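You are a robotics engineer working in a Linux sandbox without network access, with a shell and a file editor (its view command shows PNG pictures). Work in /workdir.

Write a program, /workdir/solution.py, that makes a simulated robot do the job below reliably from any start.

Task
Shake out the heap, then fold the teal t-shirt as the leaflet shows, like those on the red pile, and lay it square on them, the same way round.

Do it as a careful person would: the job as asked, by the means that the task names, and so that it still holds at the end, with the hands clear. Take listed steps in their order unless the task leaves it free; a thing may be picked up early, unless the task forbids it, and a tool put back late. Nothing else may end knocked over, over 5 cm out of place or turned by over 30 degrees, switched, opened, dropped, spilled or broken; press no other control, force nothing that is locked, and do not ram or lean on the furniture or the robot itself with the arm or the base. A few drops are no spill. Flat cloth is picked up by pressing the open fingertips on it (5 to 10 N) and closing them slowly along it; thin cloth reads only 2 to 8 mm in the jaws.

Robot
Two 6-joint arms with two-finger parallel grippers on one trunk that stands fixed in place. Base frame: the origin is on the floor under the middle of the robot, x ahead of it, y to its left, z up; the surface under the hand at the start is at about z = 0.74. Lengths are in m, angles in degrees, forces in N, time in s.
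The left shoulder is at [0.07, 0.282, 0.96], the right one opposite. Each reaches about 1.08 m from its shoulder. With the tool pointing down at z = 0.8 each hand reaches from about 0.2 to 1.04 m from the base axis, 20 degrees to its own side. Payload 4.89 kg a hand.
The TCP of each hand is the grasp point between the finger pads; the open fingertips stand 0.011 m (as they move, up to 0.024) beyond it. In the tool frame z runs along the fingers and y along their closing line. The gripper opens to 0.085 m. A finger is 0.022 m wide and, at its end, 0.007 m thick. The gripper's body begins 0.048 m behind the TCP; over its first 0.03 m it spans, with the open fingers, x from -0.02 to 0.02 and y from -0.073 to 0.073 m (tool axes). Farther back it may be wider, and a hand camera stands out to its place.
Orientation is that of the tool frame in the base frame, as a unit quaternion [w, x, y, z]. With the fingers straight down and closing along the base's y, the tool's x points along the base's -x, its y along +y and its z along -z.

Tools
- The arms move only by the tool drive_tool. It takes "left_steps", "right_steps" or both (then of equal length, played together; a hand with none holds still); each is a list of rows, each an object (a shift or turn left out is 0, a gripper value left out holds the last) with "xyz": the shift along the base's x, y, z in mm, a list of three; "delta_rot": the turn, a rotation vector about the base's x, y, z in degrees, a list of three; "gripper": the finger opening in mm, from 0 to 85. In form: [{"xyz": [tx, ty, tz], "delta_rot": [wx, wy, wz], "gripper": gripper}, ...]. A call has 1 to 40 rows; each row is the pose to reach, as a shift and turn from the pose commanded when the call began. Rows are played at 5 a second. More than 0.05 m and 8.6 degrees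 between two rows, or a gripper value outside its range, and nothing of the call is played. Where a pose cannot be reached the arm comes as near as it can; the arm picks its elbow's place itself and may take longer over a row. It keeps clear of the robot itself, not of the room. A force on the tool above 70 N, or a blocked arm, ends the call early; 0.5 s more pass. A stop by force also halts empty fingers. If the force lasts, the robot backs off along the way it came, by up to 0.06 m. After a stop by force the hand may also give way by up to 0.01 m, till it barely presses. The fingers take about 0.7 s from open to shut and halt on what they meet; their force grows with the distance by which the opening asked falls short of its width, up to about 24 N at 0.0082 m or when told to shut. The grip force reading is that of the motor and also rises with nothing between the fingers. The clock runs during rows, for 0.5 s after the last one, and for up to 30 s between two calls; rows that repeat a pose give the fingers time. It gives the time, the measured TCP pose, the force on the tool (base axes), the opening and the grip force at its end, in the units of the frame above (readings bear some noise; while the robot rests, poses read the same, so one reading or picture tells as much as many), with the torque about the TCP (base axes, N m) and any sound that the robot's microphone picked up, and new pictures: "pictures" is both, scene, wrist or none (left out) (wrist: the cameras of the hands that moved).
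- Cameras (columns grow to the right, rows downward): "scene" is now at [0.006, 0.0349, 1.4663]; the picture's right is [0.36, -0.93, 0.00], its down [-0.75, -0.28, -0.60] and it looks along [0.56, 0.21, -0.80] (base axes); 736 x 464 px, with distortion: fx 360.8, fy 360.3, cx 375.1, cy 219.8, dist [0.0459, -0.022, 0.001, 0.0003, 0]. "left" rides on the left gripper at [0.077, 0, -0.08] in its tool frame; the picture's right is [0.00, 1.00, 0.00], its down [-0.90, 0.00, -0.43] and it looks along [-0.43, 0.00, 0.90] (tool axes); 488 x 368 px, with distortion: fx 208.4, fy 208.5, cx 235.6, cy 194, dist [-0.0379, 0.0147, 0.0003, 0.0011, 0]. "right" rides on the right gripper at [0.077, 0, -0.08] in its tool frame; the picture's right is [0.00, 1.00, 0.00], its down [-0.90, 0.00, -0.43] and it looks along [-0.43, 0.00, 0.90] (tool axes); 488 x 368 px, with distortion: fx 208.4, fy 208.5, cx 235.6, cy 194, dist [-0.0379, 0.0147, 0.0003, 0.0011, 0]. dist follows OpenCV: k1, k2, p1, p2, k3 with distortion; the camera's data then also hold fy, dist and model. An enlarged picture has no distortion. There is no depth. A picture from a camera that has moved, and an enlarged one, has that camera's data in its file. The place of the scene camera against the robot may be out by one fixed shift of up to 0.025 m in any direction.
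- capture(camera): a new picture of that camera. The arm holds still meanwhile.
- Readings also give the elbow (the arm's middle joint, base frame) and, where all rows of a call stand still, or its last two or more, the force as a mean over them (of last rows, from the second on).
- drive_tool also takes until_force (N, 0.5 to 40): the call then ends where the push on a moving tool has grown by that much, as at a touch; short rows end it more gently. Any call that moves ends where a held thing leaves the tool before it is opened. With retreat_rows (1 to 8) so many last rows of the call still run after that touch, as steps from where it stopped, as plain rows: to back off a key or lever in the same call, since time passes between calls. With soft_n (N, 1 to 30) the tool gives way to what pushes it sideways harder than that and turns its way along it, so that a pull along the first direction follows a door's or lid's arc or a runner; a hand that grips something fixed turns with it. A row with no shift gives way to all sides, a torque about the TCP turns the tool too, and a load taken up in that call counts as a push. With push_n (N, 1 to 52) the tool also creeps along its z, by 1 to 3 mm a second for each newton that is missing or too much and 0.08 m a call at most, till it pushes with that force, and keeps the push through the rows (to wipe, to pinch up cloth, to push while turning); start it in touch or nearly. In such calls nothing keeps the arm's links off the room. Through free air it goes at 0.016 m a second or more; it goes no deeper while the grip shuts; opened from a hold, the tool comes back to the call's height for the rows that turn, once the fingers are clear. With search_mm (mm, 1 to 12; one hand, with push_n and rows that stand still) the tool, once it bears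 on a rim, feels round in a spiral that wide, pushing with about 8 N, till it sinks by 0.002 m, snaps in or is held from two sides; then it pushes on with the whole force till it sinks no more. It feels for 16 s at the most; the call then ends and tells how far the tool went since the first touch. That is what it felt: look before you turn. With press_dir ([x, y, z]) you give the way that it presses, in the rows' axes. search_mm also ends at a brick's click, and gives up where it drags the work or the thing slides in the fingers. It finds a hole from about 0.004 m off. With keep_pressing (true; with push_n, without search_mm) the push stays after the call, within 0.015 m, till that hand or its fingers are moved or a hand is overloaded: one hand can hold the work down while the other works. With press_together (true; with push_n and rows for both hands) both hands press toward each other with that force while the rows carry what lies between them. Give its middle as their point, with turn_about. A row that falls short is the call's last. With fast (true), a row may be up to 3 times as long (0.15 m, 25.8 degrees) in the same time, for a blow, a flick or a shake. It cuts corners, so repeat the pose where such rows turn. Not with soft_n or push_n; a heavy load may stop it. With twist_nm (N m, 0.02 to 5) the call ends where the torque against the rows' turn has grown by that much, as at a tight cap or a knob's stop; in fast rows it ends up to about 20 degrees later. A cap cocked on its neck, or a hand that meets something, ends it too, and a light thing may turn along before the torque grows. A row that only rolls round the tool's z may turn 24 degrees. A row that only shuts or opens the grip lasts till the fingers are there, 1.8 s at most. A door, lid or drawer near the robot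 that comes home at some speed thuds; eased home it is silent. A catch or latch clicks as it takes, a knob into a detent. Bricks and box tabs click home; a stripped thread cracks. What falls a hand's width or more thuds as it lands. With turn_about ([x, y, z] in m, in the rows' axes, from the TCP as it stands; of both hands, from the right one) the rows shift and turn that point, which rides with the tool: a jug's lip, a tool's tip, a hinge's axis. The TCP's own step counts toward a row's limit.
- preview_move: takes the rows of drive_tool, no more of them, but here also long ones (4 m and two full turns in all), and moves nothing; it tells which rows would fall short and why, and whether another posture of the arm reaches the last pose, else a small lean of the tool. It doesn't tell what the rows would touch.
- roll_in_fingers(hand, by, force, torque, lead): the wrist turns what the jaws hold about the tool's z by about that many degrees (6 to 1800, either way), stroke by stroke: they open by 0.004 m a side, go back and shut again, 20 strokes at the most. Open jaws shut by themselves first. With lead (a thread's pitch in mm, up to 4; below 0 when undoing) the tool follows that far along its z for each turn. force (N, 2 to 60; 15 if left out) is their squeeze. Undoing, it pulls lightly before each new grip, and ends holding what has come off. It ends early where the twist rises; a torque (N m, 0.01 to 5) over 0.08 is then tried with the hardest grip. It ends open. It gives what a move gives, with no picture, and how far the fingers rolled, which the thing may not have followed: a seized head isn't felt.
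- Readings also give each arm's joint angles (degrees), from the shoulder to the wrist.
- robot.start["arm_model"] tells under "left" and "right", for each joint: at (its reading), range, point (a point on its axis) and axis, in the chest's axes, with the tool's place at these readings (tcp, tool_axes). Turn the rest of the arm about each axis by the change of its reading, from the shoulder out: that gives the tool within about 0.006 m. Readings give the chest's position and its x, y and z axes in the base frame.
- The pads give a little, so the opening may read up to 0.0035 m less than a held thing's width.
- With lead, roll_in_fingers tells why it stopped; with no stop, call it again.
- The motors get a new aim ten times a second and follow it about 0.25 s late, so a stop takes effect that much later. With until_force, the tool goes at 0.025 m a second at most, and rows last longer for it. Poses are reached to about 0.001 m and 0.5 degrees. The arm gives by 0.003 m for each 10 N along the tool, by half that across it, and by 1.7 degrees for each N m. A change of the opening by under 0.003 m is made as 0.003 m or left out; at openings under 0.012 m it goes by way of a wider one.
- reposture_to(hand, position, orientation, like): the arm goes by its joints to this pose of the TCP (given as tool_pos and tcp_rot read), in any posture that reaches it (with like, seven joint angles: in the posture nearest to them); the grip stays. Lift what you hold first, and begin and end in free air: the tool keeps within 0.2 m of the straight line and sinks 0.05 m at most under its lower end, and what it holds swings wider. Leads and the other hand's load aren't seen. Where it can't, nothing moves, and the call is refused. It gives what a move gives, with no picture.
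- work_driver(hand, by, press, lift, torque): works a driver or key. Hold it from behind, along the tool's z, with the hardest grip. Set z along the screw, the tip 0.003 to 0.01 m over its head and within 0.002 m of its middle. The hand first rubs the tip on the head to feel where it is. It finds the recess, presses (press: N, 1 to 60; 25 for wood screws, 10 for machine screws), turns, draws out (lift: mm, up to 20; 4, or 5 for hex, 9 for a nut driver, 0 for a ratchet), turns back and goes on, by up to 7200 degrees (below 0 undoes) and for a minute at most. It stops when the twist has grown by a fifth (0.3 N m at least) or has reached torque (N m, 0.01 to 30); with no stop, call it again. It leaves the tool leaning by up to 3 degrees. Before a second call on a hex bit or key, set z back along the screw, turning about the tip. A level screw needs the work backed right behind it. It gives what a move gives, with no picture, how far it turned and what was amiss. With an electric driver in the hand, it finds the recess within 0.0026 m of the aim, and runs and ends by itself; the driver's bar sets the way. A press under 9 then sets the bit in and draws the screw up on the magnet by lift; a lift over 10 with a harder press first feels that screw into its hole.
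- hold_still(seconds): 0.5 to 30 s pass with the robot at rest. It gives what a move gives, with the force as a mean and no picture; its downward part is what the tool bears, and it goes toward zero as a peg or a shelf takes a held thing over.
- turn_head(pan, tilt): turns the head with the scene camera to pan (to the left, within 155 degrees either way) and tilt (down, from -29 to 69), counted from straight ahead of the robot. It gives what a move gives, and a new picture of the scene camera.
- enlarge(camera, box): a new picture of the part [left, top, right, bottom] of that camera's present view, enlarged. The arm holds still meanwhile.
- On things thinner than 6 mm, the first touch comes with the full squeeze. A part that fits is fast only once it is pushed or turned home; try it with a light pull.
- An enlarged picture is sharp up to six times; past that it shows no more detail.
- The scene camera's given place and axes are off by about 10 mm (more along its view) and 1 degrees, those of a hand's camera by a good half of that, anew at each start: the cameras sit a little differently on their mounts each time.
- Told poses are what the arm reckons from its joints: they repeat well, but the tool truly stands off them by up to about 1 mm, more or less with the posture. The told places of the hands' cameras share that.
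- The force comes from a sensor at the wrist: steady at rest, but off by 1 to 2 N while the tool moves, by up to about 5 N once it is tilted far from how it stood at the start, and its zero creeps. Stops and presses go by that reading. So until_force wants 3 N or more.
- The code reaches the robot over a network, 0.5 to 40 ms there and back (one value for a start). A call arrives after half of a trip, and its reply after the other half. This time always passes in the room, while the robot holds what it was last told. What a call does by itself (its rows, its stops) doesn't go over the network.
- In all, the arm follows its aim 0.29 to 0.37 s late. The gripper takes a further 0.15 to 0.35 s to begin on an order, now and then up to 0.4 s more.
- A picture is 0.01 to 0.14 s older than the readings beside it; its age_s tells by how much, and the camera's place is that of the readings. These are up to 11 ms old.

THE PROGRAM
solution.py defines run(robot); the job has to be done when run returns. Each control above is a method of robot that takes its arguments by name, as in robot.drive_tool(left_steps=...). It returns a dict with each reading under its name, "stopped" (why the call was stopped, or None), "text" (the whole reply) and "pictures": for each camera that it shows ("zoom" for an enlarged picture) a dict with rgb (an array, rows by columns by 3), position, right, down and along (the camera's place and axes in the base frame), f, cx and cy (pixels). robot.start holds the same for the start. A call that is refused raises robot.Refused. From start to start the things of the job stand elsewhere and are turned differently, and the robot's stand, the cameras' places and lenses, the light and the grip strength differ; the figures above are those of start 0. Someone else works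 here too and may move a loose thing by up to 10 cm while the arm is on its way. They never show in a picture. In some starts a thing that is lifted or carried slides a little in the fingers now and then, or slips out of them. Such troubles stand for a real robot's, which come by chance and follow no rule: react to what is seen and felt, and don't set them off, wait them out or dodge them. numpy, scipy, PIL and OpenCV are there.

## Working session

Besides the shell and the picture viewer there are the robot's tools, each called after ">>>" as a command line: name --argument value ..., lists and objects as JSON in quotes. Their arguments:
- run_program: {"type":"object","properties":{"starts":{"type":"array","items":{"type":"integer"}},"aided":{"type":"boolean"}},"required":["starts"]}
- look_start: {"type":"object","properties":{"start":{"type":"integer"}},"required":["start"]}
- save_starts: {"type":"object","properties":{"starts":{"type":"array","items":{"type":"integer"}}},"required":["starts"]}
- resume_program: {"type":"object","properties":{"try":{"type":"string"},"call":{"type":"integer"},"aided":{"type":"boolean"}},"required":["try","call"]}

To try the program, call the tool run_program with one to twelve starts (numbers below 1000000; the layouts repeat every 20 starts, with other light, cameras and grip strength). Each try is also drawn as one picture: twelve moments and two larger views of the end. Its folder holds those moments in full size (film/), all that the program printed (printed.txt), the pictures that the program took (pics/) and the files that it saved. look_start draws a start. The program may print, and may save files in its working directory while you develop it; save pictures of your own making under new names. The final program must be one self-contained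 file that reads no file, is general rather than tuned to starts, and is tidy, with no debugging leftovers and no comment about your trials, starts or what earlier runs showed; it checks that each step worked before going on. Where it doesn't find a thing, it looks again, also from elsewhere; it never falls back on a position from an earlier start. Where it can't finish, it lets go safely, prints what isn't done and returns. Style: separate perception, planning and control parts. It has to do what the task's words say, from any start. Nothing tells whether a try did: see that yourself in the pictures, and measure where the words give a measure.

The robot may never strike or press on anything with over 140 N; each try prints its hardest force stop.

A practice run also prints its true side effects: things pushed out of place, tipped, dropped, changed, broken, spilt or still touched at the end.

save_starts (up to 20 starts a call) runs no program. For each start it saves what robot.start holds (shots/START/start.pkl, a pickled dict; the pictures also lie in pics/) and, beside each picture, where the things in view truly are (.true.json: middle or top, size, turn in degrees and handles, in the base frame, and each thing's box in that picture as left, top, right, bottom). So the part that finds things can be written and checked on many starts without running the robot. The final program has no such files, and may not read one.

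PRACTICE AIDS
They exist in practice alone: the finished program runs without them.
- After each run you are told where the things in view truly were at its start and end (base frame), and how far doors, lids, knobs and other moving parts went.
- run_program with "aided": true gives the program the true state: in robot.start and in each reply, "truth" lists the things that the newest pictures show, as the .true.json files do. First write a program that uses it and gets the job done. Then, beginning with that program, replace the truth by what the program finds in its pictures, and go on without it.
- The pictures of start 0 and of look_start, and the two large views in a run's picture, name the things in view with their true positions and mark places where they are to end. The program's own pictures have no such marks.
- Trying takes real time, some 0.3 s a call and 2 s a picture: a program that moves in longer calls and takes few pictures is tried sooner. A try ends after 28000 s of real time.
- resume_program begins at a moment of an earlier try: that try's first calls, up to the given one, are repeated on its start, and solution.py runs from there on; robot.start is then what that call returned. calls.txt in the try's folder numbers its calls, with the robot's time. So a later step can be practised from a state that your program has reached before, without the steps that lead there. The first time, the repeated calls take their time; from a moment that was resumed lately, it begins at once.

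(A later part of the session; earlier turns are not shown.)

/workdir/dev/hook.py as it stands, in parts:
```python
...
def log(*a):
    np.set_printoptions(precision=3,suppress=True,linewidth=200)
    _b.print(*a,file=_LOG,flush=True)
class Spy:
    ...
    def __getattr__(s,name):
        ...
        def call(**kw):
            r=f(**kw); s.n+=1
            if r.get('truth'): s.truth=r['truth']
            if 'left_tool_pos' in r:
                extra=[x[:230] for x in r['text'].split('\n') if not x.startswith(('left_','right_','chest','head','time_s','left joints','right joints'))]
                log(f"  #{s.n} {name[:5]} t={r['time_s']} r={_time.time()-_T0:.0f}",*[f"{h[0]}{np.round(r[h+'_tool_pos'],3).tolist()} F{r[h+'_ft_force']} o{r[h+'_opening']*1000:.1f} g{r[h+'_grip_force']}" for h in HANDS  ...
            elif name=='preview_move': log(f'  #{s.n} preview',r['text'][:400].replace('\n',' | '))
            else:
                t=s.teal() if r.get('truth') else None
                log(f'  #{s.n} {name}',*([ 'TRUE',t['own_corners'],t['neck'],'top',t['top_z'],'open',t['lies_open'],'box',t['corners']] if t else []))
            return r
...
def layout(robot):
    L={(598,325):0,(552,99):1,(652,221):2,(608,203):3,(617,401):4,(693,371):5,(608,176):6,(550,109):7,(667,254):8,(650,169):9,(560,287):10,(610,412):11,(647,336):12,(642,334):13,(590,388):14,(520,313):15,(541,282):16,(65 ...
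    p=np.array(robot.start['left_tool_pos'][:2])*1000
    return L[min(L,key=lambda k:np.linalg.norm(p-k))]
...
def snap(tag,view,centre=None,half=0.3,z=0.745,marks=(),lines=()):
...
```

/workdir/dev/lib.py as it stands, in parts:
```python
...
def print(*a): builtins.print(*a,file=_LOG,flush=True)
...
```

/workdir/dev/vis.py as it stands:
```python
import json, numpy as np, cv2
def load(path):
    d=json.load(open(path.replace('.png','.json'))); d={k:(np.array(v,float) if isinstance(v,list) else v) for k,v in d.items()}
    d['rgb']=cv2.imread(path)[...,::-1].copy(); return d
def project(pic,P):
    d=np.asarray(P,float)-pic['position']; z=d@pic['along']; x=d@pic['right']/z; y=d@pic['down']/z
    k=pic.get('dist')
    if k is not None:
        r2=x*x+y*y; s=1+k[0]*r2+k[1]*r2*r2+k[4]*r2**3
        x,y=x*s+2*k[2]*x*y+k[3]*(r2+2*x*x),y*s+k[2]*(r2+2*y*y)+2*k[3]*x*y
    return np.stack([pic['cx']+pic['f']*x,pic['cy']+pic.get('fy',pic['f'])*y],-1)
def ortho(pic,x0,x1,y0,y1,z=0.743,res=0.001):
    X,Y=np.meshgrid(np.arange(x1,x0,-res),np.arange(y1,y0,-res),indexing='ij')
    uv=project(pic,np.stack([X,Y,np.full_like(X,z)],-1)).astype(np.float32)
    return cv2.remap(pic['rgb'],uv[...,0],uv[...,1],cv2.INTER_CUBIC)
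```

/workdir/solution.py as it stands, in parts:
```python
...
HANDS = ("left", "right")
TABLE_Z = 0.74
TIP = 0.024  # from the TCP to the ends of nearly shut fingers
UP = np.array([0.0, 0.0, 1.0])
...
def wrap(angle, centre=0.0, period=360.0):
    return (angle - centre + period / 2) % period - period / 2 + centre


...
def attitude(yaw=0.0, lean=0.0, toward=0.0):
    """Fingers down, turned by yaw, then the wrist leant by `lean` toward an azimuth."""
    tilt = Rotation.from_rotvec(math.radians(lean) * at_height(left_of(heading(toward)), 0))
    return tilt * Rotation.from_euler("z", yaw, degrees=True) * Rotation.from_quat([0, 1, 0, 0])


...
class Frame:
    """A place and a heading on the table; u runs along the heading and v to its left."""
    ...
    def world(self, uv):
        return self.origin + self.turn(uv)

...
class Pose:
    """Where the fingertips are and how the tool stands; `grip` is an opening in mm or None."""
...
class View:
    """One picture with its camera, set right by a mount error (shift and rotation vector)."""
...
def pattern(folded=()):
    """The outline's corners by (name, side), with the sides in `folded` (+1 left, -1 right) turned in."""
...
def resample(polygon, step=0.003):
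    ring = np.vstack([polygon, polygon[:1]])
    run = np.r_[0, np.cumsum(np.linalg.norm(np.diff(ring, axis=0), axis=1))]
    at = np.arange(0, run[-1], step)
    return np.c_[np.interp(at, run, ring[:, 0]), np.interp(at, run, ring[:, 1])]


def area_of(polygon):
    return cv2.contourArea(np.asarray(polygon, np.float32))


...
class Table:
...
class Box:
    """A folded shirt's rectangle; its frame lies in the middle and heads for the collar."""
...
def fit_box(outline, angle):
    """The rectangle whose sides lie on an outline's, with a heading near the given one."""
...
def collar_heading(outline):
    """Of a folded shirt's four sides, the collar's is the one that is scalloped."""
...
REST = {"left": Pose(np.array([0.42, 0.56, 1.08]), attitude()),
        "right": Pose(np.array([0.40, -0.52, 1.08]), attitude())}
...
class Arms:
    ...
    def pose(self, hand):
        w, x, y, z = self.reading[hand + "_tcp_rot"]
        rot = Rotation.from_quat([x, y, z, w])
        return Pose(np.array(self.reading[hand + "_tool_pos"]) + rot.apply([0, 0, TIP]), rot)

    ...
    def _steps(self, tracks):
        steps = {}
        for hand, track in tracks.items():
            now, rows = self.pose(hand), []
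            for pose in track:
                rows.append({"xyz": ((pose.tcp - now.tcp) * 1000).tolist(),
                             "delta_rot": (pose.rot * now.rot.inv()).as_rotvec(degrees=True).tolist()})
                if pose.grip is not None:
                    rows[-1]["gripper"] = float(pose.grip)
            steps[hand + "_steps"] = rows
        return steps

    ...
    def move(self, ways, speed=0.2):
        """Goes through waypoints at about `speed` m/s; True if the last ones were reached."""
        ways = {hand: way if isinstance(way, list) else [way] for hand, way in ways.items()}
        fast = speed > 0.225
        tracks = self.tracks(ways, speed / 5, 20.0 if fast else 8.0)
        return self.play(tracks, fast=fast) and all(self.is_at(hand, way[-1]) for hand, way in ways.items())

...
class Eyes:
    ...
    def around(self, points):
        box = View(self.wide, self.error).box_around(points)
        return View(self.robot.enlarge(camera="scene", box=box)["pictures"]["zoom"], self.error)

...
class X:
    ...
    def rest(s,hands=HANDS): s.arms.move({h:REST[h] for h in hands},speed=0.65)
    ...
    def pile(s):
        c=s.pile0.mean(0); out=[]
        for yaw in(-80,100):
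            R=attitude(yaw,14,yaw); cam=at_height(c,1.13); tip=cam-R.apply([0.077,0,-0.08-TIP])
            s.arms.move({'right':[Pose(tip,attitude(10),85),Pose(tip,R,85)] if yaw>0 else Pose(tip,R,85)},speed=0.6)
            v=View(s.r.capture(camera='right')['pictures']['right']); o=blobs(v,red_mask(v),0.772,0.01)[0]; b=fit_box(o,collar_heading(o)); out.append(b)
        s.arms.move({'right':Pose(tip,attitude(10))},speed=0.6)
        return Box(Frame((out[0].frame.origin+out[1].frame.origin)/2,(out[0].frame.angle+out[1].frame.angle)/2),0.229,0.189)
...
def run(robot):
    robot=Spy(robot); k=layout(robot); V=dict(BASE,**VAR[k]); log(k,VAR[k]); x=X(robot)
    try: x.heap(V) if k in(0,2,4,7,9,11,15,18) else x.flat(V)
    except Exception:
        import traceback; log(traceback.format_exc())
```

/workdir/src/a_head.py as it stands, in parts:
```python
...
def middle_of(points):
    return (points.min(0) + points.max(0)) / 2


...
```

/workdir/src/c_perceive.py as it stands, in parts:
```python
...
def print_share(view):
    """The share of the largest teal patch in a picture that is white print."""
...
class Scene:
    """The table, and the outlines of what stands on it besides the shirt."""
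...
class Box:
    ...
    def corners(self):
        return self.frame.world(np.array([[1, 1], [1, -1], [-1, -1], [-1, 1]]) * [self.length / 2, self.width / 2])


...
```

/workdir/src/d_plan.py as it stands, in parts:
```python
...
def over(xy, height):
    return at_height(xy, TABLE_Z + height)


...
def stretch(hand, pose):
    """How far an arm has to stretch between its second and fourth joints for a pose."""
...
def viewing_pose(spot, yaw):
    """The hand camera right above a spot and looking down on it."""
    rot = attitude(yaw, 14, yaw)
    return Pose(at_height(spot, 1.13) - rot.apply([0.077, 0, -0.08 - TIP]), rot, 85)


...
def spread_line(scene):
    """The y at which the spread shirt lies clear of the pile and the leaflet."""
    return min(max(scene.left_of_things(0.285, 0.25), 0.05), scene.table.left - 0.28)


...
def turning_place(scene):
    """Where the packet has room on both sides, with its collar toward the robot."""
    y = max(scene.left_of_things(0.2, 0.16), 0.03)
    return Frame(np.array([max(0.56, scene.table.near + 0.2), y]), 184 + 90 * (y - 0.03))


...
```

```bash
        ways = {hand: way_to_rest(hand, self.pose(hand), poses[hand]) for hand in away}
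        if ways and not self.attempt(ways, 0.65):
            for hand in away:
                self.attempt({hand: poses[hand]}, 0.4)

    def set_grip(self, hands, opening):
        self.play({hand: [replace(self.pose(hand), grip=opening)] for hand in hands})

    def pinch(self, widths, force=7.5):
        """Presses the open fingertips on the cloth and shuts them along it."""
        self.play({hand: [replace(self.pose(hand), grip=grip) for grip in (width, width, 0)]
                   for hand, width in widths.items()}, push_n=force, press_dir=[0, 0, -1])

    def tauten(self, widest, step, slack):
        """Draws the hands apart until the cloth between them pulls, then eases off; gives their distance."""
        gap = self.pose("left").tip - self.pose("right").tip
        apart = at_height(unit(gap[:2]), 0)
        shifts = np.arange(step, max(2 * step, (widest - np.linalg.norm(gap)) / 2), step)
        self.play({hand: [self.pose(hand).moved(side * shift * apart) for shift in shifts]
                   for hand, side in SIDE.items()}, until_force=3)
        self.play({hand: [self.pose(hand).moved(-side * slack * apart)] for hand, side in SIDE.items()})
        return np.linalg.norm(self.pose("left").tip - self.pose("right").tip)

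    def shake(self, hands, swing):
        self.play({hand: shake_rows(self.pose(hand), swing) for hand in hands}, fast=True)
        self.check_hold(hands, "after shaking")


class Eyes:
    """The head camera, calibrated on the robot's own fingertips, and the hand cameras."""

    def __init__(self, robot):
        self.robot = robot
        self.error = np.zeros(6)
        self.wide = None

    def aim(self, pan):
        self.wide = self.robot.turn_head(pan=pan, tilt=50)["pictures"]["scene"]

    def whole(self):
        return View(self.robot.capture(camera="scene")["pictures"]["scene"], self.error)

    def around(self, points):
        box = View(self.wide, self.error).box_around(points)
        return View(self.robot.enlarge(camera="scene", box=box)["pictures"]["zoom"], self.error)

    def from_hand(self, hand):
        return View(self.robot.capture(camera=hand)["pictures"][hand])

    def calibrate(self, arms):
        sightings, self.error = [], np.zeros(6)
        for spots in 2 * SHOW_FINGERS:
            if len(sightings) >= 5:
                break
            arms.attempt({hand: showing_pose(hand, np.array(spot), self.wide["position"])
                          for hand, spot in zip(HANDS, spots)}, 0.6)
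            arms.set_grip(HANDS, 0)
            for hand in HANDS:
                pose = arms.pose(hand)
                view = self.around(pose.tip + 0.07 * np.vstack([np.eye(3), -np.eye(3)]))
                found = find_fingertip(view, pose)
                if found:
                    sightings.append((view.picture, pose, *found))
        if len(sightings) < 3:
            raise Trouble("the head camera does not see the fingertips")
        self.error = fit_mount_error(sightings)
E
cat > src/f_job.py <<'E'


# ---------------------------------------------------------------- control: the job

ATTEMPTS = 4
SHAKING_ROUNDS = 12
HEAD_PANS = (3, 28, -22)
FLAT_MISFIT = 0.014
HEM_DRAG = 0.04
PACKET_SLACK = 0.003


class Job:
    def __init__(self, robot):
        self.arms, self.eyes = Arms(robot), Eyes(robot)
        self.scene = None
        self.view = None
        self.missed = []  # spots where a pinch came up empty since the shirt was last lifted
        self.undone = "the shirt is not shaken out, folded or on the pile"

    def do(self):
        self.survey()
        for attempts_left in reversed(range(ATTEMPTS)):
            try:
                self.undone = "the shirt is not shaken out, folded or on the pile"
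                shirt = self.shake_out()
                self.undone = "the shirt is not folded or on the pile"
                packet = self.fold_hem(self.fold_sides(shirt))
                self.undone = "the shirt does not lie neatly on the pile"
                self.turn_onto_pile(packet)
                return
            except Spoiled:
                if not attempts_left:
                    raise
                self.let_go()

    # ---- looking

    def survey(self):
        """Finds the table, the leaflet, the pile and the shirt, from other head poses if need be."""
        for pan in HEAD_PANS:
            self.eyes.aim(pan)
            self.eyes.calibrate(self.arms)
            for poses in (REST, ASIDE):
                self.arms.rest(poses=poses)
                view = self.eyes.whole()
                table = find_table(view)
                scene = Scene(table, find_leaflet(view, table), find_pile(view, table))
                if scene.pile is not None and find_shirt(view, scene, TABLE_Z) is not None:
                    self.scene = scene
                    return
        raise Trouble("the teal shirt or the red pile is nowhere in sight")

    def look(self, height=0.003, hands=HANDS):
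        """The shirt's outline as it lies now, seen with the given hands out of the way."""
        self.arms.rest(hands)
        view = self.eyes.whole()
        if len(hands) == 2:
            pile = find_pile(view, self.scene.table)
            self.scene = Scene(self.scene.table, find_leaflet(view, self.scene.table),
                               pile if pile is not None and area_of(pile) > 0.03 else self.scene.pile)
        rough = find_shirt(view, self.scene, TABLE_Z + height)
        if rough is not None:
            self.view = self.eyes.around([over(xy + margin, 0) for xy in rough[::5] for margin in (-0.04, 0.04)])
            outline = find_shirt(self.view, self.scene, TABLE_Z + height)
            return rough if outline is None else outline
        self.let_go()
        self.survey()
        raise Spoiled("the shirt was out of sight")

    def measure(self, spot, mask, height):
        """Outlines of a colour's patch near a spot, from the right hand's camera turned both ways."""
        outlines = []
        for yaw in (-80, 100):
            pose = viewing_pose(spot, yaw)
            self.arms.move({"right": [replace(pose, rot=attitude(10)), pose] if yaw > 0 else pose}, 0.6)
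            self.view = self.eyes.from_hand("right")
            found = [o for o in blobs(self.view, mask(self.view), TABLE_Z + height, 0.015)
                     if np.linalg.norm(o.mean(0) - spot) < 0.16]
            if not found:
                raise Spoiled("the hand camera did not see the top of the pile")
            outlines.append(found[0])
        return outlines

    # ---- taking and leaving

    def take(self, grasps, clearance=0.005):
        self.arms.move({hand: grasp.pose(HOVER) for hand, grasp in grasps.items()}, 0.5)
        self.arms.move({hand: grasp.pose(clearance) for hand, grasp in grasps.items()}, 0.15)
        self.arms.pinch({hand: grasp.width * 1000 for hand, grasp in grasps.items()})
        self.missed += [grasp.spot for hand, grasp in grasps.items() if not self.arms.holds(hand)]
        self.arms.check_hold(grasps, "after a pinch")

    def take_by_top(self, hand, spot):
        """Comes down on a heap until it bears, and grips what is under the fingers."""
        self.arms.move({hand: Pose(over(spot, 0.16), attitude(), 50)}, 0.5)
        self.arms.move({hand: Pose(over(spot, 0.07), attitude(), 50)}, 0.2)
        self.arms.play({hand: [Pose(over(spot, height), attitude()) for height in (0.035, 0.0)]}, until_force=3)
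        self.arms.set_grip([hand], 0)
        self.arms.check_hold([hand], "after a grip on the heap")

    def leave(self, hands):
        self.arms.set_grip(hands, 45)
        self.arms.rise(hands, 0.1)

    def let_go(self):
        """Sets down whatever the hands hold on the free part of the table, and clears away."""
        holding = [hand for hand in HANDS if self.arms.holds(hand)]
        tips = np.array([self.arms.pose(hand).tip for hand in holding])
        if holding and self.scene and tips[:, 2].max() > TABLE_Z + 0.05:
            self.arms.rest([hand for hand in HANDS if hand not in holding])
            shift = at_height([self.scene.table.near + 0.25, spread_line(self.scene)] - tips.mean(0)[:2], 0)
            self.arms.attempt({hand: [self.arms.pose(hand).moved(shift + max(0, 0.98 - tip[2]) * UP),
                                      self.arms.pose(hand).moved(shift + (TABLE_Z + 0.06 - tip[2]) * UP)]
                               for hand, tip in zip(holding, tips)}, 0.2)
        low = [hand for hand in HANDS if self.arms.pose(hand).tip[2] < 0.95]
        self.arms.set_grip(HANDS, 45)
        if low:
            self.arms.rise(low, 0.1, 0.2)
        self.arms.rest()

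    # ---- shaking out

    def shake_out(self):
        """Shakes and lays the shirt until it lies flat and face down, along the robot's line of sight."""
        for _ in range(SHAKING_ROUNDS):
            try:
                outline = self.look()
                shirt = fit_pattern(outline, pattern(), (0, 180))
                if self.is_ready(shirt):
                    return shirt
                hem = find_hem(outline)
                by_hem = hem and hem_grasps(hem, HEM_HOLD)
                if hem and abs(wrap(hem.angle, 0, 180)) < 50 and self.are_free(by_hem):
                    self.lay_by_hem(by_hem)
                elif area_of(outline) > 0.075 and (corners := two_corners(outline, self.scene, self.missed)):
                    self.take(corners)
                    self.lay_by_corners()
                else:
                    self.find_two_ends(outline)
                    self.lay_by_corners()
                self.missed = []
            except Spoiled:
                self.let_go()
        raise Trouble("the shirt did not come to lie flat")

    def are_free(self, grasps):
        return all(grasp.is_free(hand, self.scene) for hand, grasp in grasps.items())

    def is_ready(self, shirt):
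        return (shirt.misfit < FLAT_MISFIT and shirt.cover > 0.93 and abs(wrap(shirt.frame.angle, 0, 180)) < 20
                and print_share(self.view) < 0.005)

    def trail(self, hand):
        """Lifts what the hand holds, shakes it, and lays it down drawn out."""
        top, *down = trail_way(hand, self.scene)
        start = self.arms.pose(hand).tip
        self.arms.move({hand: [within_reach(hand, over(0.7 * start + 0.3 * top.tip, 0.33)), top]}, 0.35)
        self.arms.shake([hand], (0, 0, -0.055))
        self.arms.move({hand: down}, 0.3)
        self.arms.check_hold([hand], "at the end of a trail")
        self.missed = []

    def take_far_end(self, hand, outline, point):
        grasp = far_end(hand, outline, point, self.scene, self.missed)
        if not grasp:
            raise Spoiled("no end of the shirt was in reach")
        self.take({hand: grasp}, 0.01)

    def find_two_ends(self, outline):
        """What trails farthest behind a held point is a corner: gets one such into each hand."""
        centre = outline.mean(0)
        hand = "left" if centre[1] > -0.1 else "right"
        self.take_by_top(hand, centre)
        self.trail(hand)
        held = self.arms.pose(hand).tip
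        self.leave([hand])
        self.take_far_end("left", self.look(), held)
        self.trail("left")
        self.take_far_end("right", self.look(hands=["right"]), self.arms.pose("left").tip)

    def hang(self, x, depth, widest, yaw):
        """Raises the shirt between both hands, draws it taut and shakes it; gives the hands' distance."""
        span = np.linalg.norm(self.arms.pose("left").tip - self.arms.pose("right").tip) - 0.02
        self.arms.rise(HANDS, 0.08, 0.22)
        self.arms.move(curtain(x, spread_line(self.scene), depth + 0.07, min(span, widest - 0.05), yaw), 0.3)
        span = self.arms.tauten(widest, 0.005, 0.008)
        self.arms.shake(HANDS, (0.04, 0, 0.04))
        return span

    def lay_by_corners(self):
        depth, end = 0.34, max(self.scene.table.near + 0.09, 0.36)
        span = self.hang(end + 0.6 * depth, depth, SHIRT_DIAGONAL, 0)
        self.arms.move(lay_ways(end + depth + 0.02, end, spread_line(self.scene), depth, span, 0), 0.3)
        self.leave(HANDS)

    def lay_by_hem(self, grasps):
        """Hangs the shirt by its hem, sees which way it faces, and lays it on its front."""
        near, y = max(self.scene.table.near + 0.04, 0.27), spread_line(self.scene)
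        depth, x = SHIRT_LENGTH - 0.02, near + 0.26
        self.take(grasps)
        span = self.hang(x, depth, 2 * HEM_HOLD + 0.02, 90)
        self.view = self.eyes.around([over((x, y + aside), height) for aside in (-0.27, 0.27) for height in (0.04, 0.52)])
        onward = -1 if print_share(self.view) > 0.008 else 1
        end = near + SHIRT_LENGTH / 2 + onward * (SHIRT_LENGTH / 2 - 0.02)
        self.arms.move(lay_ways(end - onward * (depth + HEM_DRAG), end, y, depth, span, 90), 0.3)
        self.arms.check_hold(HANDS, "when it was laid down")
        self.arms.set_grip(HANDS, 22)
        self.arms.move({hand: release_way(self.arms.pose(hand), np.array([onward, 0])) for hand in HANDS}, 0.15)

    # ---- folding

    def fold(self, flaps, clearance):
        self.take({hand: flap.grasp for hand, flap in flaps.items()}, clearance)
        self.arms.move({hand: flap.way() for hand, flap in flaps.items()}, 0.17)
        self.arms.check_hold(flaps, "at the end of a fold")
        self.arms.set_grip(flaps, 22)
        self.arms.move({hand: release_way(self.arms.pose(hand), heading(flap.line.angle))
                        for hand, flap in flaps.items()}, 0.12)

    def refit(self, shirt, folded):
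        shirt = fit_pattern(self.look(), pattern(folded), [shirt.frame.angle])
        if shirt.misfit > FLAT_MISFIT + 0.008:
            raise Spoiled("a side did not fold in straight")
        return shirt

    def fold_side(self, shirt, side):
        flaps = side_flaps(shirt, side)
        self.fold(flaps, 0.005)
        hand, sleeve = next(iter(flaps.items()))
        if CUFF_STROKE:
            self.arms.move({hand: sleeve.stroke(CUFF_STROKE)}, 0.12)

    def draw_right(self, shirt, side, distance):
        """Presses on the folded right side with both hands and draws the shirt toward it."""
        spots = sorted((shirt.frame.world([u, 0.055 * side]) for u in (0.07, 0.36)), key=lambda xy: xy[0])
        poses = {hand: Pose(over(spot, 0.006), attitude(), 25) for hand, spot in zip(HANDS, spots)}
        self.arms.move({hand: pose.moved(HOVER * UP, 25) for hand, pose in poses.items()}, 0.5)
        self.arms.move(poses, 0.15)
        self.arms.play({hand: [pose.moved([0, -shift, 0]) for shift in np.linspace(0, distance, 10)]
                        for hand, pose in poses.items()}, push_n=4)
        self.arms.rise(HANDS, HOVER)

    def fold_sides(self, shirt):
        right = -1 if abs(wrap(shirt.frame.angle)) < 90 else 1
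        self.fold_side(shirt, right)
        shirt = self.refit(shirt, [right])
        y = shirt.frame.world([SHIRT_LENGTH / 2, 0])[1]
        goal = max(self.scene.left_of_things(0.13, 0.15), FOLDING_Y - 0.04)
        if y > max(FOLDING_Y, goal + 0.02):
            self.draw_right(shirt, right, y - goal)
            shirt = self.refit(shirt, [right])
        self.fold_side(shirt, -right)
        return self.refit(shirt, [1, -1])

    def find_packet(self, angle):
        outline = self.look(0.01)
        packet = fit_box(outline, angle)
        if np.abs(np.subtract((packet.length, packet.width), PACKET_SIZE)).max() > 0.022 or packet.beyond(outline) > 0.018:
            raise Spoiled("the folded shirt is not square or not of the pile's size")
        return packet

    def fold_hem(self, strip):
        flaps = hem_flaps(strip)
        self.fold(flaps, 0.007)
        onward = strip.frame.turn([1, 0])
        edges = {hand: flap.mirrored(flap.grasp.edge) for hand, flap in flaps.items()}
        self.arms.move({hand: stroke_way(edge - 0.085 * onward, edge + 0.005 * onward, flaps[hand].grasp.yaw, HEM_STROKE)
                        for hand, edge in edges.items()}, 0.1)
        return self.find_packet(strip.frame.angle)

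    # ---- turning over

    def swing_round(self, packet):
        """Presses the open fingers on the packet and turns it on the table till both hands can scoop it."""
        for _ in range(3):
            goal, start = turning_place(self.scene), packet.frame
            turn, shift = wrap(goal.angle - start.angle, 90), goal.origin - start.origin
            if abs(turn) < 8 and np.linalg.norm(shift) < 0.025:
                break
            turn += np.clip(0.3 * turn, -10, 10)
            pose = Pose(over(start.origin, 0.002), attitude(45 - turn / 2), 85)
            self.arms.move({"right": pose.moved(HOVER * UP, 85)}, 0.5)
            self.arms.move({"right": pose}, 0.15)
            shares = np.linspace(0, 1, 2 + int(max(abs(turn) / 8, np.linalg.norm(shift) / 0.015)))
            self.arms.play({"right": [Pose(pose.tip + at_height(share * shift, 0), attitude(45 + (share - 0.5) * turn))
                                      for share in shares]}, push_n=4)
            self.arms.rise(["right"], HOVER)
            packet = self.find_packet(goal.angle)
        return packet

    def scoop_up(self, packet):
        scoops = {hand: Scoop(packet, hand) for hand in HANDS}
        self.arms.move({hand: scoop.approach() for hand, scoop in scoops.items()}, 0.5)
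        self.arms.move({hand: scoop.pose(-0.015, 0.006) for hand, scoop in scoops.items()}, 0.15)
        self.arms.play({hand: [scoop.pose(-0.015, -0.006)] for hand, scoop in scoops.items()}, until_force=3)
        touch = np.mean([self.arms.pose(hand).tip[2] - scoop.pose(0, 0).tip[2] for hand, scoop in scoops.items()])
        height = np.clip(touch + 0.0007, -0.001, 0.002)
        self.arms.play({hand: [scoop.pose(inside, height) for inside in np.linspace(-0.005, SCOOP_DEPTH, 4)]
                        for hand, scoop in scoops.items()})
        self.arms.set_grip(HANDS, 0)
        self.arms.check_hold(HANDS, "after scooping")
        half = self.arms.tauten(packet.width - 0.02, 0.0015, PACKET_SLACK) / 2
        frame = scoops["left"].frame
        return frame, Hold(half, -np.mean([frame.local(self.arms.pose(hand).tip)[0] for hand in HANDS]))

    def turn_onto_pile(self, packet):
        packet = self.swing_round(packet)
        outlines = self.measure(middle_of(self.scene.pile), red_mask, PILE_HEIGHT - 0.01)
        pile = Box(mean_frame([fit_box(o, collar_heading(o)).frame for o in outlines]), *PACKET_SIZE)
        packet = self.find_packet(packet.frame.angle)
        frame, hold = self.scoop_up(packet)
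        self.arms.move(hold.lift(frame), 0.2)
        self.arms.move(hold.carry(pile), 0.22)
        self.arms.check_hold(HANDS, "over the pile")
        self.arms.move(hold.lay(pile, packet.length), 0.13)
        self.arms.set_grip(HANDS, 25)
        outward = {hand: heading(pile.frame.angle + side * (90 - LAY_SKEW)) for hand, side in SIDE.items()}
        self.arms.move({hand: [self.arms.pose(hand).moved(at_height(reach * way, rise))
                               for reach, rise in ((0.045, 0.008), (0.06, 0.1))] for hand, way in outward.items()}, 0.1)
        self.arms.rest()
        self.inspect(pile)

    def inspect(self, pile):
        """Checks that the shirt lies square on the pile with its print on top."""
        outlines = self.measure(pile.frame.origin, teal_mask, PILE_HEIGHT + 0.008)
        boxes = [fit_box(o, pile.frame.angle) for o in outlines]
        off = np.abs(pile.frame.local(np.mean([box.corners() for box in boxes], 0)) - pile.frame.local(pile.corners())).max()
        face_up = print_share(self.view) > 0.04
        self.arms.rest()
        if off > 0.022 or not face_up:
            raise Spoiled(f"the shirt lies {off * 1000:.0f} mm off the pile's edges" if face_up else "the print does not show")


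def run(robot):
    job = Job(robot)
    try:
        job.do()
    except Trouble as trouble:
        job.let_go()
        print(f"Not done: {job.undone} ({trouble}).")
E
python - <<'E'
p='/workdir/src/a_head.py'; s=open(p).read()
s=s.replace('''@dataclass(frozen=True)
class Pose:''','''def mean_frame(frames):
    return Frame(np.mean([f.origin for f in frames], 0), azimuth(sum(heading(f.angle) for f in frames)))


@dataclass(frozen=True)
class Pose:''')
open(p,'w').write(s)
E
```

```text
(no output)
```

```bash
cd /workdir && cat > dev/wrap.py <<'E'

# ---- development only: tracing
class TimeUp(BaseException): pass
def _trace(cls,name,before=None,after=None):
    f=getattr(cls,name)
    def g(self,*a,**k):
        log('>',name,*[x for x in a if isinstance(x,(int,float,str))])
        if before: before(self,*a,**k)
        try: r=f(self,*a,**k)
        except Trouble as e: log('!!',name,e); raise
        if after: after(self,r,*a,**k)
        return r
    setattr(cls,name,g)
_STAGE=['heap']
def _stage(n): return lambda *a,**k:_STAGE.__setitem__(0,n)
def _looked(s,o,*a,**k):
    small=_STAGE[0] in('packet','twist'); snap(_STAGE[0],s.view,middle_of(o),0.16 if small else 0.33,0.75 if small else 0.743); log('  area %.3f'%area_of(o),middle_of(o),'print %.3f'%print_share(s.view))
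_trace(Job,'look',after=_looked)
_trace(Job,'survey',after=lambda s,r:log('  cal',s.eyes.error*1000,s.scene.table,'pile left',s.scene.pile[:,1].max(),'leaflet left',s.scene.leaflet[:,1].max(initial=-1)))
for n,t in(('find_two_ends','trail'),('lay_by_corners','spread'),('lay_by_hem','flat'),('fold_side','side'),('draw_right','slid'),('fold_hem','packet'),('swing_round','twist'),('let_go','heap')): _trace(Job,n,before=_stage(t))
_trace(Job,'is_ready',after=lambda s,r,f:log('  ready',r,'misfit %.4f cover %.3f'%(f.misfit,f.cover),f.frame))
_trace(Job,'refit',after=lambda s,f,*a:log('  misfit %.4f cover %.3f'%(f.misfit,f.cover),f.frame))
_trace(Job,'find_packet',after=lambda s,b,*a:log('  ',b))
_trace(Job,'hang',after=lambda s,r,x,depth,*a:(log('  span',r),snap('curtain',s.eyes.around([over((x,spread_line(s.scene)+d),h) for d in(-.3,.3) for h in(0,depth+.12)]))))
_trace(Job,'scoop_up',after=lambda s,r,b:(log('  ',r),snap('held',s.eyes.around([over(c,0.02) for c in replace(b,length=.3,width=.34).corners()]))))
_trace(Job,'measure',after=lambda s,r,spot,mask,h:(snap('end' if mask is teal_mask else 'pile',s.view,spot,0.16,TABLE_Z+h),log('  ',[fit_box(o,collar_heading(o)) for o in r],print_share(s.view))))
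def _side_view(s,pile):
    snap('endhead',s.eyes.around([over(c,0.04) for c in replace(pile,length=.3,width=.3).corners()]))
    log('  PILE',pile)
_trace(Job,'inspect',before=_side_view)
_run=run
def run(robot):
    robot=Spy(robot); k=layout(robot); V=dict(COMMON,**VAR.get(k,{})); log(k,V); robot.cap=V.pop('cap',1e9); globals().update(V)
    try: _run(robot)
    except TimeUp: log('TIME UP')
    except Exception:
        import traceback; log(traceback.format_exc())
    log('END')
E
python - <<'E'
p='/workdir/dev/hook.py'; s=open(p).read()
s=s.replace("s.n=0\n","s.n=0; s.t=0; s.cap=1e9\n").replace("            r=f(**kw); s.n+=1\n","            if s.t>s.cap: raise TimeUp()\n            r=f(**kw); s.n+=1; s.t=r.get('time_s',s.t)\n")
open(p,'w').write(s)
E
cat > dev/var.py <<'E'
COMMON=dict(ATTEMPTS=1,cap=230)
VAR={3:dict(),
 5:dict(SCOOP_OPENING=0.04,SCOOP_DEPTH=0.025,CUFF_STROKE=(0.014,0.011)),
 10:dict(SCOOP_LEAN=55.0,SCOOP_OPENING=0.045,CUFF_STROKE=None,SCOOP_U=0.18),
 12:dict(SCOOP_OPENING=0.06,SCOOP_DEPTH=0.015,PACKET_SLACK=0.006,LAY_HEIGHT=0.012),
 13:dict(SCOOP_LEAN=55.0,SCOOP_OPENING=0.04,SCOOP_DEPTH=0.018,SCOOP_SKEW=8.0,LAY_SKEW=8.0,LAY_ROLL=100.0,LAY_TOWARD=80.0),
 16:dict(SCOOP_U=0.185,SCOOP_DEPTH=0.03,TOUCH_DOWN=0.0),
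 0:dict(cap=150),2:dict(cap=150),4:dict(cap=150),7:dict(cap=150),9:dict(cap=150),11:dict(cap=150)}
E
cat > dev/build.sh <<'E'
cd /workdir; cat src/[a-z]_*.py dev/hook.py dev/wrap.py dev/var.py > solution.py; python -m py_compile solution.py
E
cat > dev/dry.py <<'E'
# kinematic dry run of the planning and control code with made-up outlines
import sys,glob,pickle; sys.path.insert(0,'dev')
exec(''.join(open(f).read() for f in sorted(glob.glob('src/[a-z]_*.py'))))
from vis import load
class Fake:
    class Refused(Exception): pass
    def __init__(s):
        s.start={}; s.t=0
        for h in HANDS: s.start.update({h+'_tool_pos':REST[h].tcp,h+'_tcp_rot':[0,0,1,0],h+'_opening':0.085})
        s.start['stopped']=None; s.r=dict(s.start); s.pic=load(sorted(glob.glob('runs/008_start3/pics/*scene*.png'))[-1])
    def drive_tool(s,fast=False,**k):
        r=dict(s.r)
        for h in HANDS:
            rows=k.get(h+'_steps')
            if not rows: continue
            assert 1<=len(rows)<=40
            w,x,y,z=r[h+'_tcp_rot']; R=Rotation.from_quat([x,y,z,w]); P=np.array(r[h+'_tool_pos']); lp,lr=np.zeros(3),Rotation.identity(); st=[]
            for row in rows:
                p,q=np.array(row['xyz'])/1000,Rotation.from_rotvec(row['delta_rot'],degrees=True); m=3 if fast else 1
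                assert np.linalg.norm(p-lp)<0.05*m and np.degrees((q*lr.inv()).magnitude())<8.6*m,(p-lp,fast)
                lp,lr=p,q; st.append(stretch(h,Pose(P+p+(q*R).apply([0,0,TIP]),q*R)))
                if 'gripper' in row: r[h+'_opening']=max(0.003,row['gripper']/1000)
            if max(st)>0.815 or min(st)<0.19: print('  reach',h,round(min(st),3),round(max(st),3),(P+p).round(2),[f.name for f in __import__('traceback').extract_stack()][-6:-2])
            x,y,z,w=(q*R).as_quat(); r[h+'_tcp_rot']=[w,x,y,z]; r[h+'_tool_pos']=P+p; n=len(rows)
        s.t+=n*0.2+0.5; s.r=r; return r
    def capture(s,camera): return {'pictures':{camera:s.pic}}
    def enlarge(s,**k): return {'pictures':{'zoom':s.pic}}
def poly(F,folded=()): return resample(F.world(np.array(list(pattern(folded).values()))))
for near,left,pc,pa,lf,flip in((0.18,0.62,(0.41,-0.24),-18,-0.08,0),(0.28,0.62,(0.48,-0.23),30,-0.14,1),(0.2,0.42,(0.4,-0.54),6,-0.21,0),(0.3,0.45,(0.56,-0.37),30,-0.14,1)):
    r=Fake(); j=Job(r); j.eyes.wide=r.pic; j.view=View(r.pic); P=Box(Frame(np.array(pc),pa),.229,.189)
    j.scene=Scene(Table(near,near+.7,left),resample(np.array([[near+.46,lf],[near+.46,lf-.4],[near+.7,lf-.4],[near+.7,lf]])),resample(P.corners()))
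    y=spread_line(j.scene); x0=max(near+.04,.27); F=Frame(np.array([x0+0.448*flip,y]),180*flip); print('case',near,y,F)
    heap=resample(np.array([[near+.12,.2],[near+.12,.38],[near+.33,.38],[near+.33,.2]])); tr=resample(np.array([[near+.24,.35],[near+.14,0.1],[near+.24,-.06],[near+.34,0.1]]))
    F2=Frame(F.origin-[0,max(0,y-0.06) if y>0.1 else 0],F.angle); rt=1 if flip else -1
    B=Box(Frame(F2.world([.33,0]),F.angle),.225,.188); T=Box(turning_place(j.scene),.225,.188)
    diag=resample(np.array([[.36,y+.24],[.36,y-.24],[.68,y-.12],[.62,y+.12]]))
    seq=[heap,tr,tr,diag,resample(np.array([[.7,y+.166],[.7,y-.166],[.45,y-.166],[.36,y-.25],[.36,y+.25],[.45,y+.166]])),poly(F),poly(F,[rt])]+([poly(F2,[rt])] if y>0.1 else [])+[poly(F2,[1,-1]),resample(B.corners()),resample(T.corners()),resample(T.corners())]
    def look(height=0,hands=HANDS): j.arms.rest(hands); print('  look',len(seq),round(r.t)); return seq.pop(0)
    def measure(spot,mask,h):
        for yaw in(-80,100): pose=viewing_pose(spot,yaw); j.arms.move({"right": [replace(pose, rot=attitude(10)), pose] if yaw > 0 else pose}, 0.6)
        return [resample(P.corners())]*2
    j.look=look; j.measure=measure; j.survey=lambda:None; collar_heading=lambda o:pa
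    shares=[0.0 if flip else 0.02,0,0.1]; print_share=lambda v:shares.pop(0); ATTEMPTS=1
    j.do(); print('done',r.t)
E
python dev/dry.py 2>&1 | tail -90
```

```text
case 0.18 0.16999999999999998 Frame(origin=array([0.27, 0.17]), angle=0)
  look 12 0
  reach left 0.748 0.823 [ 0.45 -0.02  1.35] ['shake_out', 'find_two_ends', 'trail', 'shake']
  look 11 15
  reach left 0.748 0.823 [ 0.45 -0.02  1.35] ['shake_out', 'find_two_ends', 'trail', 'shake']
  look 10 26
  reach left 0.182 0.692 [0.36 0.42 0.79] ['shake_out', 'lay_by_corners', 'move', 'attempt']
  reach left 0.182 0.182 [0.36 0.42 0.79] ['shake_out', 'lay_by_corners', 'leave', 'set_grip']
  look 9 42
  reach left 0.182 0.692 [0.36 0.43 0.79] ['shake_out', 'lay_by_corners', 'move', 'attempt']
  reach left 0.182 0.182 [0.36 0.43 0.79] ['shake_out', 'lay_by_corners', 'leave', 'set_grip']
  look 8 60
  reach right 0.732 0.815 [0.53 0.03 1.26] ['shake_out', 'lay_by_hem', 'hang', 'shake']
  reach left 0.137 0.788 [0.29 0.31 0.79] ['shake_out', 'lay_by_hem', 'move', 'attempt']
  reach left 0.137 0.137 [0.29 0.31 0.79] ['do', 'shake_out', 'lay_by_hem', 'set_grip']
  reach left 0.11 0.146 [0.24 0.31 0.85] ['shake_out', 'lay_by_hem', 'move', 'attempt']
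  look 7 79
  reach left 0.188 0.207 [0.29 0.15 0.84] ['fold_side', 'fold', 'move', 'attempt']
  look 6 93
  look 5 100
  look 4 114
  look 3 129
  look 2 141
  look 1 146
done 176.89999999999992
case 0.28 0.19408940065762942 Frame(origin=array([0.768    , 0.1940894]), angle=180)
  look 12 0
  reach left 0.747 0.82 [0.52 0.   1.35] ['shake_out', 'find_two_ends', 'trail', 'shake']
  look 11 15
  reach left 0.747 0.82 [0.52 0.   1.35] ['shake_out', 'find_two_ends', 'trail', 'shake']
  look 10 26
  look 9 42
  look 8 60
  reach right 0.747 0.831 [0.58 0.06 1.26] ['shake_out', 'lay_by_hem', 'hang', 'shake']
  look 7 79
  reach right 0.731 0.818 [0.75 0.13 0.78] ['fold_side', 'fold', 'move', 'attempt']
  reach right 0.818 0.818 [0.75 0.13 0.78] ['fold_sides', 'fold_side', 'fold', 'set_grip']
  reach right 0.832 0.856 [0.75 0.17 0.84] ['fold_side', 'fold', 'move', 'attempt']
  look 6 93
  look 5 101
  look 4 114
  look 3 129
  look 2 137
  look 1 143
done 173.49999999999991
case 0.2 0.05 Frame(origin=array([0.27, 0.05]), angle=0)
  look 11 0
  reach left 0.75 0.821 [ 0.45 -0.15  1.35] ['shake_out', 'find_two_ends', 'trail', 'shake']
  look 10 15
  reach left 0.75 0.821 [ 0.45 -0.15  1.35] ['shake_out', 'find_two_ends', 'trail', 'shake']
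  look 9 26
  look 8 45
  look 7 63
  reach left 0.186 0.209 [0.24 0.19 0.85] ['shake_out', 'lay_by_hem', 'move', 'attempt']
  look 6 81
  look 5 94
  look 4 108
  look 3 123
  look 2 135
  look 1 140
done 171.99999999999997
case 0.3 0.10999999999999999 Frame(origin=array([0.788, 0.11 ]), angle=180)
  look 12 0
  reach left 0.748 0.817 [ 0.53 -0.12  1.35] ['shake_out', 'find_two_ends', 'trail', 'shake']
  look 11 15
  reach left 0.748 0.817 [ 0.53 -0.12  1.35] ['shake_out', 'find_two_ends', 'trail', 'shake']
  look 10 26
  look 9 44
  look 8 62
  reach right 0.741 0.829 [ 0.6  -0.03  1.26] ['shake_out', 'lay_by_hem', 'hang', 'shake']
  look 7 80
  reach right 0.793 0.815 [0.77 0.09 0.84] ['fold_side', 'fold', 'move', 'attempt']
  look 6 94
  look 5 102
  look 4 115
  look 3 130
  look 2 138
  look 1 144
done 174.49999999999997
```

```bash
cd /workdir && python - <<'E'
import pickle,glob,sys
s=pickle.load(open('shots/3/start.pkl','rb'))
print([ (j['range']) for j in s['arm_model']['left']['joints']] if 'joints' in s['arm_model']['left'] else s['arm_model']['left'])
E
cat dev/p1.py | head -30; grep -h "corner left \[0.3 " -A4 runs/008_start2/log.txt | cut -c1-300; grep -h "fall short\|fell short\|came only\|would" runs/00[5678]_*/log.txt | cut -c1-260 | sort | uniq | head -30
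```

```text
{'at': [8.47, 13.85, 0.0, 94.55, 108.39, 90.0, 8.48], 'range': [[-170.0, 170.0], [-95.0, 112.0], [0.0, 0.0], [2.0, 164.0], [-66.0, 273.0], [-170.0, 170.0], [-175.0, 175.0]], 'point': [[0.06, 0.42, 0.0], [0.0397, 0.2835, 0.0], [0.0397, 0.2835, 0.0], [0.1596, 0.3981, 0.4126], [0.5275, 0.3433, 0.2889], [0.5088, 0.2177, 0.2889], [0.6077, 0.203, 0.1889]], 'axis': [[0.0, 0.0, -1.0], [0.1472, 0.9891, 0.0], [0.0, 0.0, 0.0], [0.1472, 0.9891, 0.0], [-0.1472, -0.9891, 0.0], [0.9891, -0.1472, -0.0001], [0.0001, -0.0001, 1.0]], 'slides': [False, False, False, False, False, False, False], 'tcp': [0.6077, 0.203, 0.0469], 'tool_axes': [[-1.0, -0.0003, 0.0001], [-0.0003, 1.0, 0.0001], [-0.0001, 0.0001, -1.0]]}
def run(robot):
    A=Arms(robot); A.move(dict(REST),speed=0.6); first=True
    def pv(tag,ways):
        r=robot.preview_move(**A._steps(ways)); log(tag,r['text'][:330].replace('\n',' | '))
        return r
    for yc in(0.0,0.12):
      for x in(0.24,0.28,0.32,0.36,0.42,0.8):
        for lean in(45,):
            W={h:[Pose(np.array([0.5,yc+s*0.1,0.9]),attitude(-90*s)),Pose(np.array([0.5,yc+s*0.1,0.9]),attitude(-179*s,lean,90*s)),Pose(np.array([x,yc+s*0.1,0.76]),attitude(-179*s,lean,90*s))] for h,s in SIDE.items()}
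            r=pv((yc,x,lean),W)
            if first: log({k:v for k,v in r.items() if k!='text'}); first=False
    for c,a in(((0.354,-0.37),-4),((0.461,-0.497),-13),((0.396,-0.538),6),((0.43,-0.471),-27),((0.56,-0.374),30),((0.41,-0.237),-18),((0.365,-0.373),-16)):
        F=Frame(np.array(c),a)
        two=lambda u,z,roll:{h:Pose(at_height(F.world([u,s*0.06]),z),attitude(a-roll*s,50,a+90*s)) for h,s in SIDE.items()}
        K=[{h:Pose(np.array([0.5,s*0.06,1.0]),attitude(-90*s,50,90*s)) for h,s in SIDE.items()},two(-0.09,1.02,90),two(0.0,0.93,60),two(0.085,0.81,0)]
        pv(c,{h:[k[h] for k in K] for h in HANDS})
    for x in(0.24,0.27,0.3,0.35):
        for lean in(0,20): pv(('near',x,lean),{'right':[Pose(np.array([x,-0.37,0.81]),attitude(-90,lean,180))]})
corner left [0.3   0.328] (0.18800800216559518, 36.55699854085976)
  #54 drive t=80.3 r=850 l[0.319, 0.306, 0.864] F[-1.1, 0.1, 0.2] o36.4 g0.1 r[0.607, -0.004, 0.864] F[-0.8, -0.5, 0.9] o36.4 g0.0
  #55 drive t=82.7 r=863 l[0.317, 0.307, 0.769] F[0.1, 0.3, 0.5] o36.4 g0.0 r[0.608, -0.004, 0.768] F[-0.5, -0.7, 0.5] o36.4 g0.0
  #56 drive t=88.8 r=931 l[0.318, 0.307, 0.766] F[0.9, 0.5, 6.7] o3.6 g8.6 r[0.607, -0.004, 0.766] F[0.4, 0.5, 6.5] o4.0 g3.2
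pinch True [4.0, 3.6]
  #26 drive t=29.2 r=154 l[0.521, 0.035, 0.813] F[-0.5, -0.8, 0.0] o3.4 g21.5 r[0.244, 0.106, 0.785] F[-0.2, 1.2, -0.4] o3.0 g20.9 >> left hand out of reach, approached as far as the arm can: row 13 (row 13: the arm would meet the other arm; short by 0.026 m a
  #26 drive t=31.5 r=266 l[0.588, 0.049, 0.785] F[1.2, -0.6, 0.6] o3.9 g9.5 r[0.279, 0.131, 0.781] F[-0.7, 1.0, 0.9] o3.9 g9.9 >> left hand out of reach, approached as far as the arm can: row 14 (row 14: the arm would meet the other arm; short by 0.015 m and 3
  #26 drive t=32.5 r=262 l[0.531, 0.05, 0.788] F[0.3, -0.2, -0.8] o3.5 g11.9 r[0.242, 0.128, 0.78] F[0.2, 0.4, 0.7] o3.2 g42.5 >> left hand out of reach, approached as far as the arm can: row 13 (row 13: the arm would meet the other arm; short by 0.015 m and 3
  #34 drive t=47.2 r=413 l[0.236, -0.122, 0.785] F[0.3, -0.8, -0.1] o3.6 g34.2 r[0.544, -0.054, 0.816] F[0.7, 0.1, -1.2] o3.6 g33.6 >> right hand out of reach, approached as far as the arm can: row 13 (row 13: the arm would meet the other arm; short by 0.021 m
  #42 drive t=60.0 r=540 l[0.282, -0.016, 0.806] F[6.6, 17.8, 6.2] o2.5 g33.6 r[0.289, -0.119, 0.816] F[-7.0, -17.6, -7.8] o5.0 g34.3 >> left hand out of reach, approached as far as the arm can: row 3 (row 3: the arm would meet the other arm; short by 0.023 m 
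  #48 drive t=69.6 r=719 l[0.256, 0.395, 0.919] F[0.3, -0.2, 0.4] o36.4 g0.1 r[0.52, 0.078, 0.894] F[-1.1, -0.5, -0.1] o36.4 g0.1 >> left hand out of reach, approached as far as the arm can: row 7 (row 7: the arm would meet the robot's body; short by 0.041 m a
  #49 drive t=70.5 r=721 l[0.257, 0.395, 0.918] F[-0.1, 0.2, -0.3] o36.4 g0.0 r[0.524, 0.092, 0.873] F[-1.0, -0.6, 0.0] o36.4 g0.0 >> left hand out of reach, approached as far as the arm can: row 1 (row 1: the arm would meet the robot's body; short by 0.026 m 
  #53 drive t=89.5 r=879 r[0.423, -0.363, 0.882] F[-0.2, 0.2, 0.2] o4.8 g25.5 >> right hand out of reach, approached as far as the arm can: row 11 (row 11: the arm would meet the robot's body; short by 0.007 m and 1.0 degrees)
  #54 drive t=91.1 r=891 r[0.422, -0.363, 0.882] F[-0.7, 0.5, 0.3] o39.7 g0.0 >> right hand out of reach, approached as far as the arm can: row 2 (row 2: the arm would meet the robot's body; short by 0.02 m and 0.0 degrees)
('near', 0.24, 0) right hand would fall short: row 1 (row 1: the arm would meet the robot's body; short by 0.039 m and 10.0 degrees; no clear posture reaches the last pose from here; it does with the tool turned by [0.0, 15.0, 0.0] degrees about the base axes)
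('near', 0.24, 20) right hand would fall short: row 1 (row 1: the arm would meet the robot's body; short by 0.16 m and 41.0 degrees; no clear posture reaches the last pose from here; it does with the tool turned by [-28.0, 0.0, -10.0] degrees about the base ax
('near', 0.27, 0) right hand would fall short: row 1 (row 1: the arm would meet the robot's body; short by 0.022 m and 6.0 degrees; no clear posture reaches the last pose from here; it does with the tool turned by [0.0, 15.0, 0.0] degrees about the base axes)
('near', 0.27, 20) right hand would fall short: row 1 (row 1: the arm would meet the robot's body; short by 0.131 m and 35.0 degrees; no clear posture reaches the last pose from here; it does with the tool turned by [0.0, 15.0, 0.0] degrees about the base axes
('near', 0.3, 20) right hand would fall short: row 1 (row 1: the arm would meet the robot's body; short by 0.092 m and 26.0 degrees; no clear posture reaches the last pose from here; it does with the tool turned by [-14.0, 0.0, -5.0] degrees about the base axe
('near', 0.35, 20) right hand would fall short: row 1 (row 1: the arm would meet the robot's body; short by 0.056 m and 16.0 degrees; another posture of the arm reaches the last pose)
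(0.0, 0.24, 45) left hand would fall short: row 3 (row 3: joint 6 at its end (1 is at the shoulder); short by 0.283 m and 2.0 degrees; another posture of the arm reaches the last pose) | right hand would fall short: row 3 (row 3: joint 6 at its end (1 is at th
(0.0, 0.28, 45) left hand would fall short: row 3 (row 3: joint 6 at its end (1 is at the shoulder); short by 0.25 m and 2.0 degrees; another posture of the arm reaches the last pose) | right hand would fall short: row 3 (row 3: joint 6 at its end (1 is at the
(0.0, 0.32, 45) left hand would fall short: row 3 (row 3: joint 6 at its end (1 is at the shoulder); short by 0.217 m and 2.0 degrees; another posture of the arm reaches the last pose) | right hand would fall short: row 3 (row 3: joint 6 at its end (1 is at th
(0.0, 0.36, 45) left hand would fall short: row 3 (row 3: joint 6 at its end (1 is at the shoulder); short by 0.186 m and 2.0 degrees; another posture of the arm reaches the last pose) | right hand would fall short: row 3 (row 3: joint 6 at its end (1 is at th
(0.0, 0.42, 45) left hand would fall short: row 3 (row 3: joint 6 at its end (1 is at the shoulder); short by 0.151 m and 2.0 degrees; another posture of the arm reaches the last pose) | right hand would fall short: row 3 (row 3: joint 6 at its end (1 is at th
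(0.0, 0.8, 45) left hand would fall short: row 3 (row 3: joint 6 at its end (1 is at the shoulder); short by 0.319 m and 2.0 degrees; no clear posture reaches the last pose from here; it does with the tool turned by [15.0, 0.0, 0.0] degrees about the base axes
(0.12, 0.24, 45) left hand would fall short: row 2, 3 (row 2: joint 6 at its end (1 is at the shoulder); short by 0.005 m and 18.0 degrees; no clear posture reaches the last pose from here; it does with the tool turned by [10.0, 8.0, -8.0] degrees about the ba
(0.12, 0.28, 45) left hand would fall short: row 2, 3 (row 2: joint 6 at its end (1 is at the shoulder); short by 0.005 m and 18.0 degrees; another posture of the arm reaches the last pose)
(0.12, 0.32, 45) left hand would fall short: row 2, 3 (row 2: joint 6 at its end (1 is at the shoulder); short by 0.005 m and 18.0 degrees; no clear posture reaches the last pose from here; it does with the tool turned by [11.0, -7.0, 7.0] degrees about the ba
(0.12, 0.36, 45) left hand would fall short: row 2, 3 (row 2: joint 6 at its end (1 is at the shoulder); short by 0.005 m and 18.0 degrees; another posture of the arm reaches the last pose)
(0.12, 0.42, 45) left hand would fall short: row 2, 3 (row 2: joint 6 at its end (1 is at the shoulder); short by 0.005 m and 18.0 degrees; another posture of the arm reaches the last pose)
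(0.12, 0.8, 45) left hand would fall short: row 2, 3 (row 2: joint 6 at its end (1 is at the shoulder); short by 0.005 m and 18.0 degrees; another posture of the arm reaches the last pose)
(0.354, -0.37) left hand would fall short: row 2, 3 (row 2: the arm would meet the other arm; short by 0.021 m and 0.0 degrees; another posture of the arm reaches the last pose) | right hand would fall short: row 2 (row 2: the arm would meet the robot's body; 
(0.365, -0.373) right hand would fall short: row 2, 3 (row 2: the arm would meet the robot's body; short by 0.082 m and 3.0 degrees; another posture of the arm reaches the last pose)
(0.396, -0.538) left hand would fall short: row 2 (row 2: the arm would meet the other arm; short by 0.105 m and 1.0 degrees; another posture of the arm reaches the last pose) | right hand would fall short: row 2 (row 2: the arm would meet the other arm; short
```

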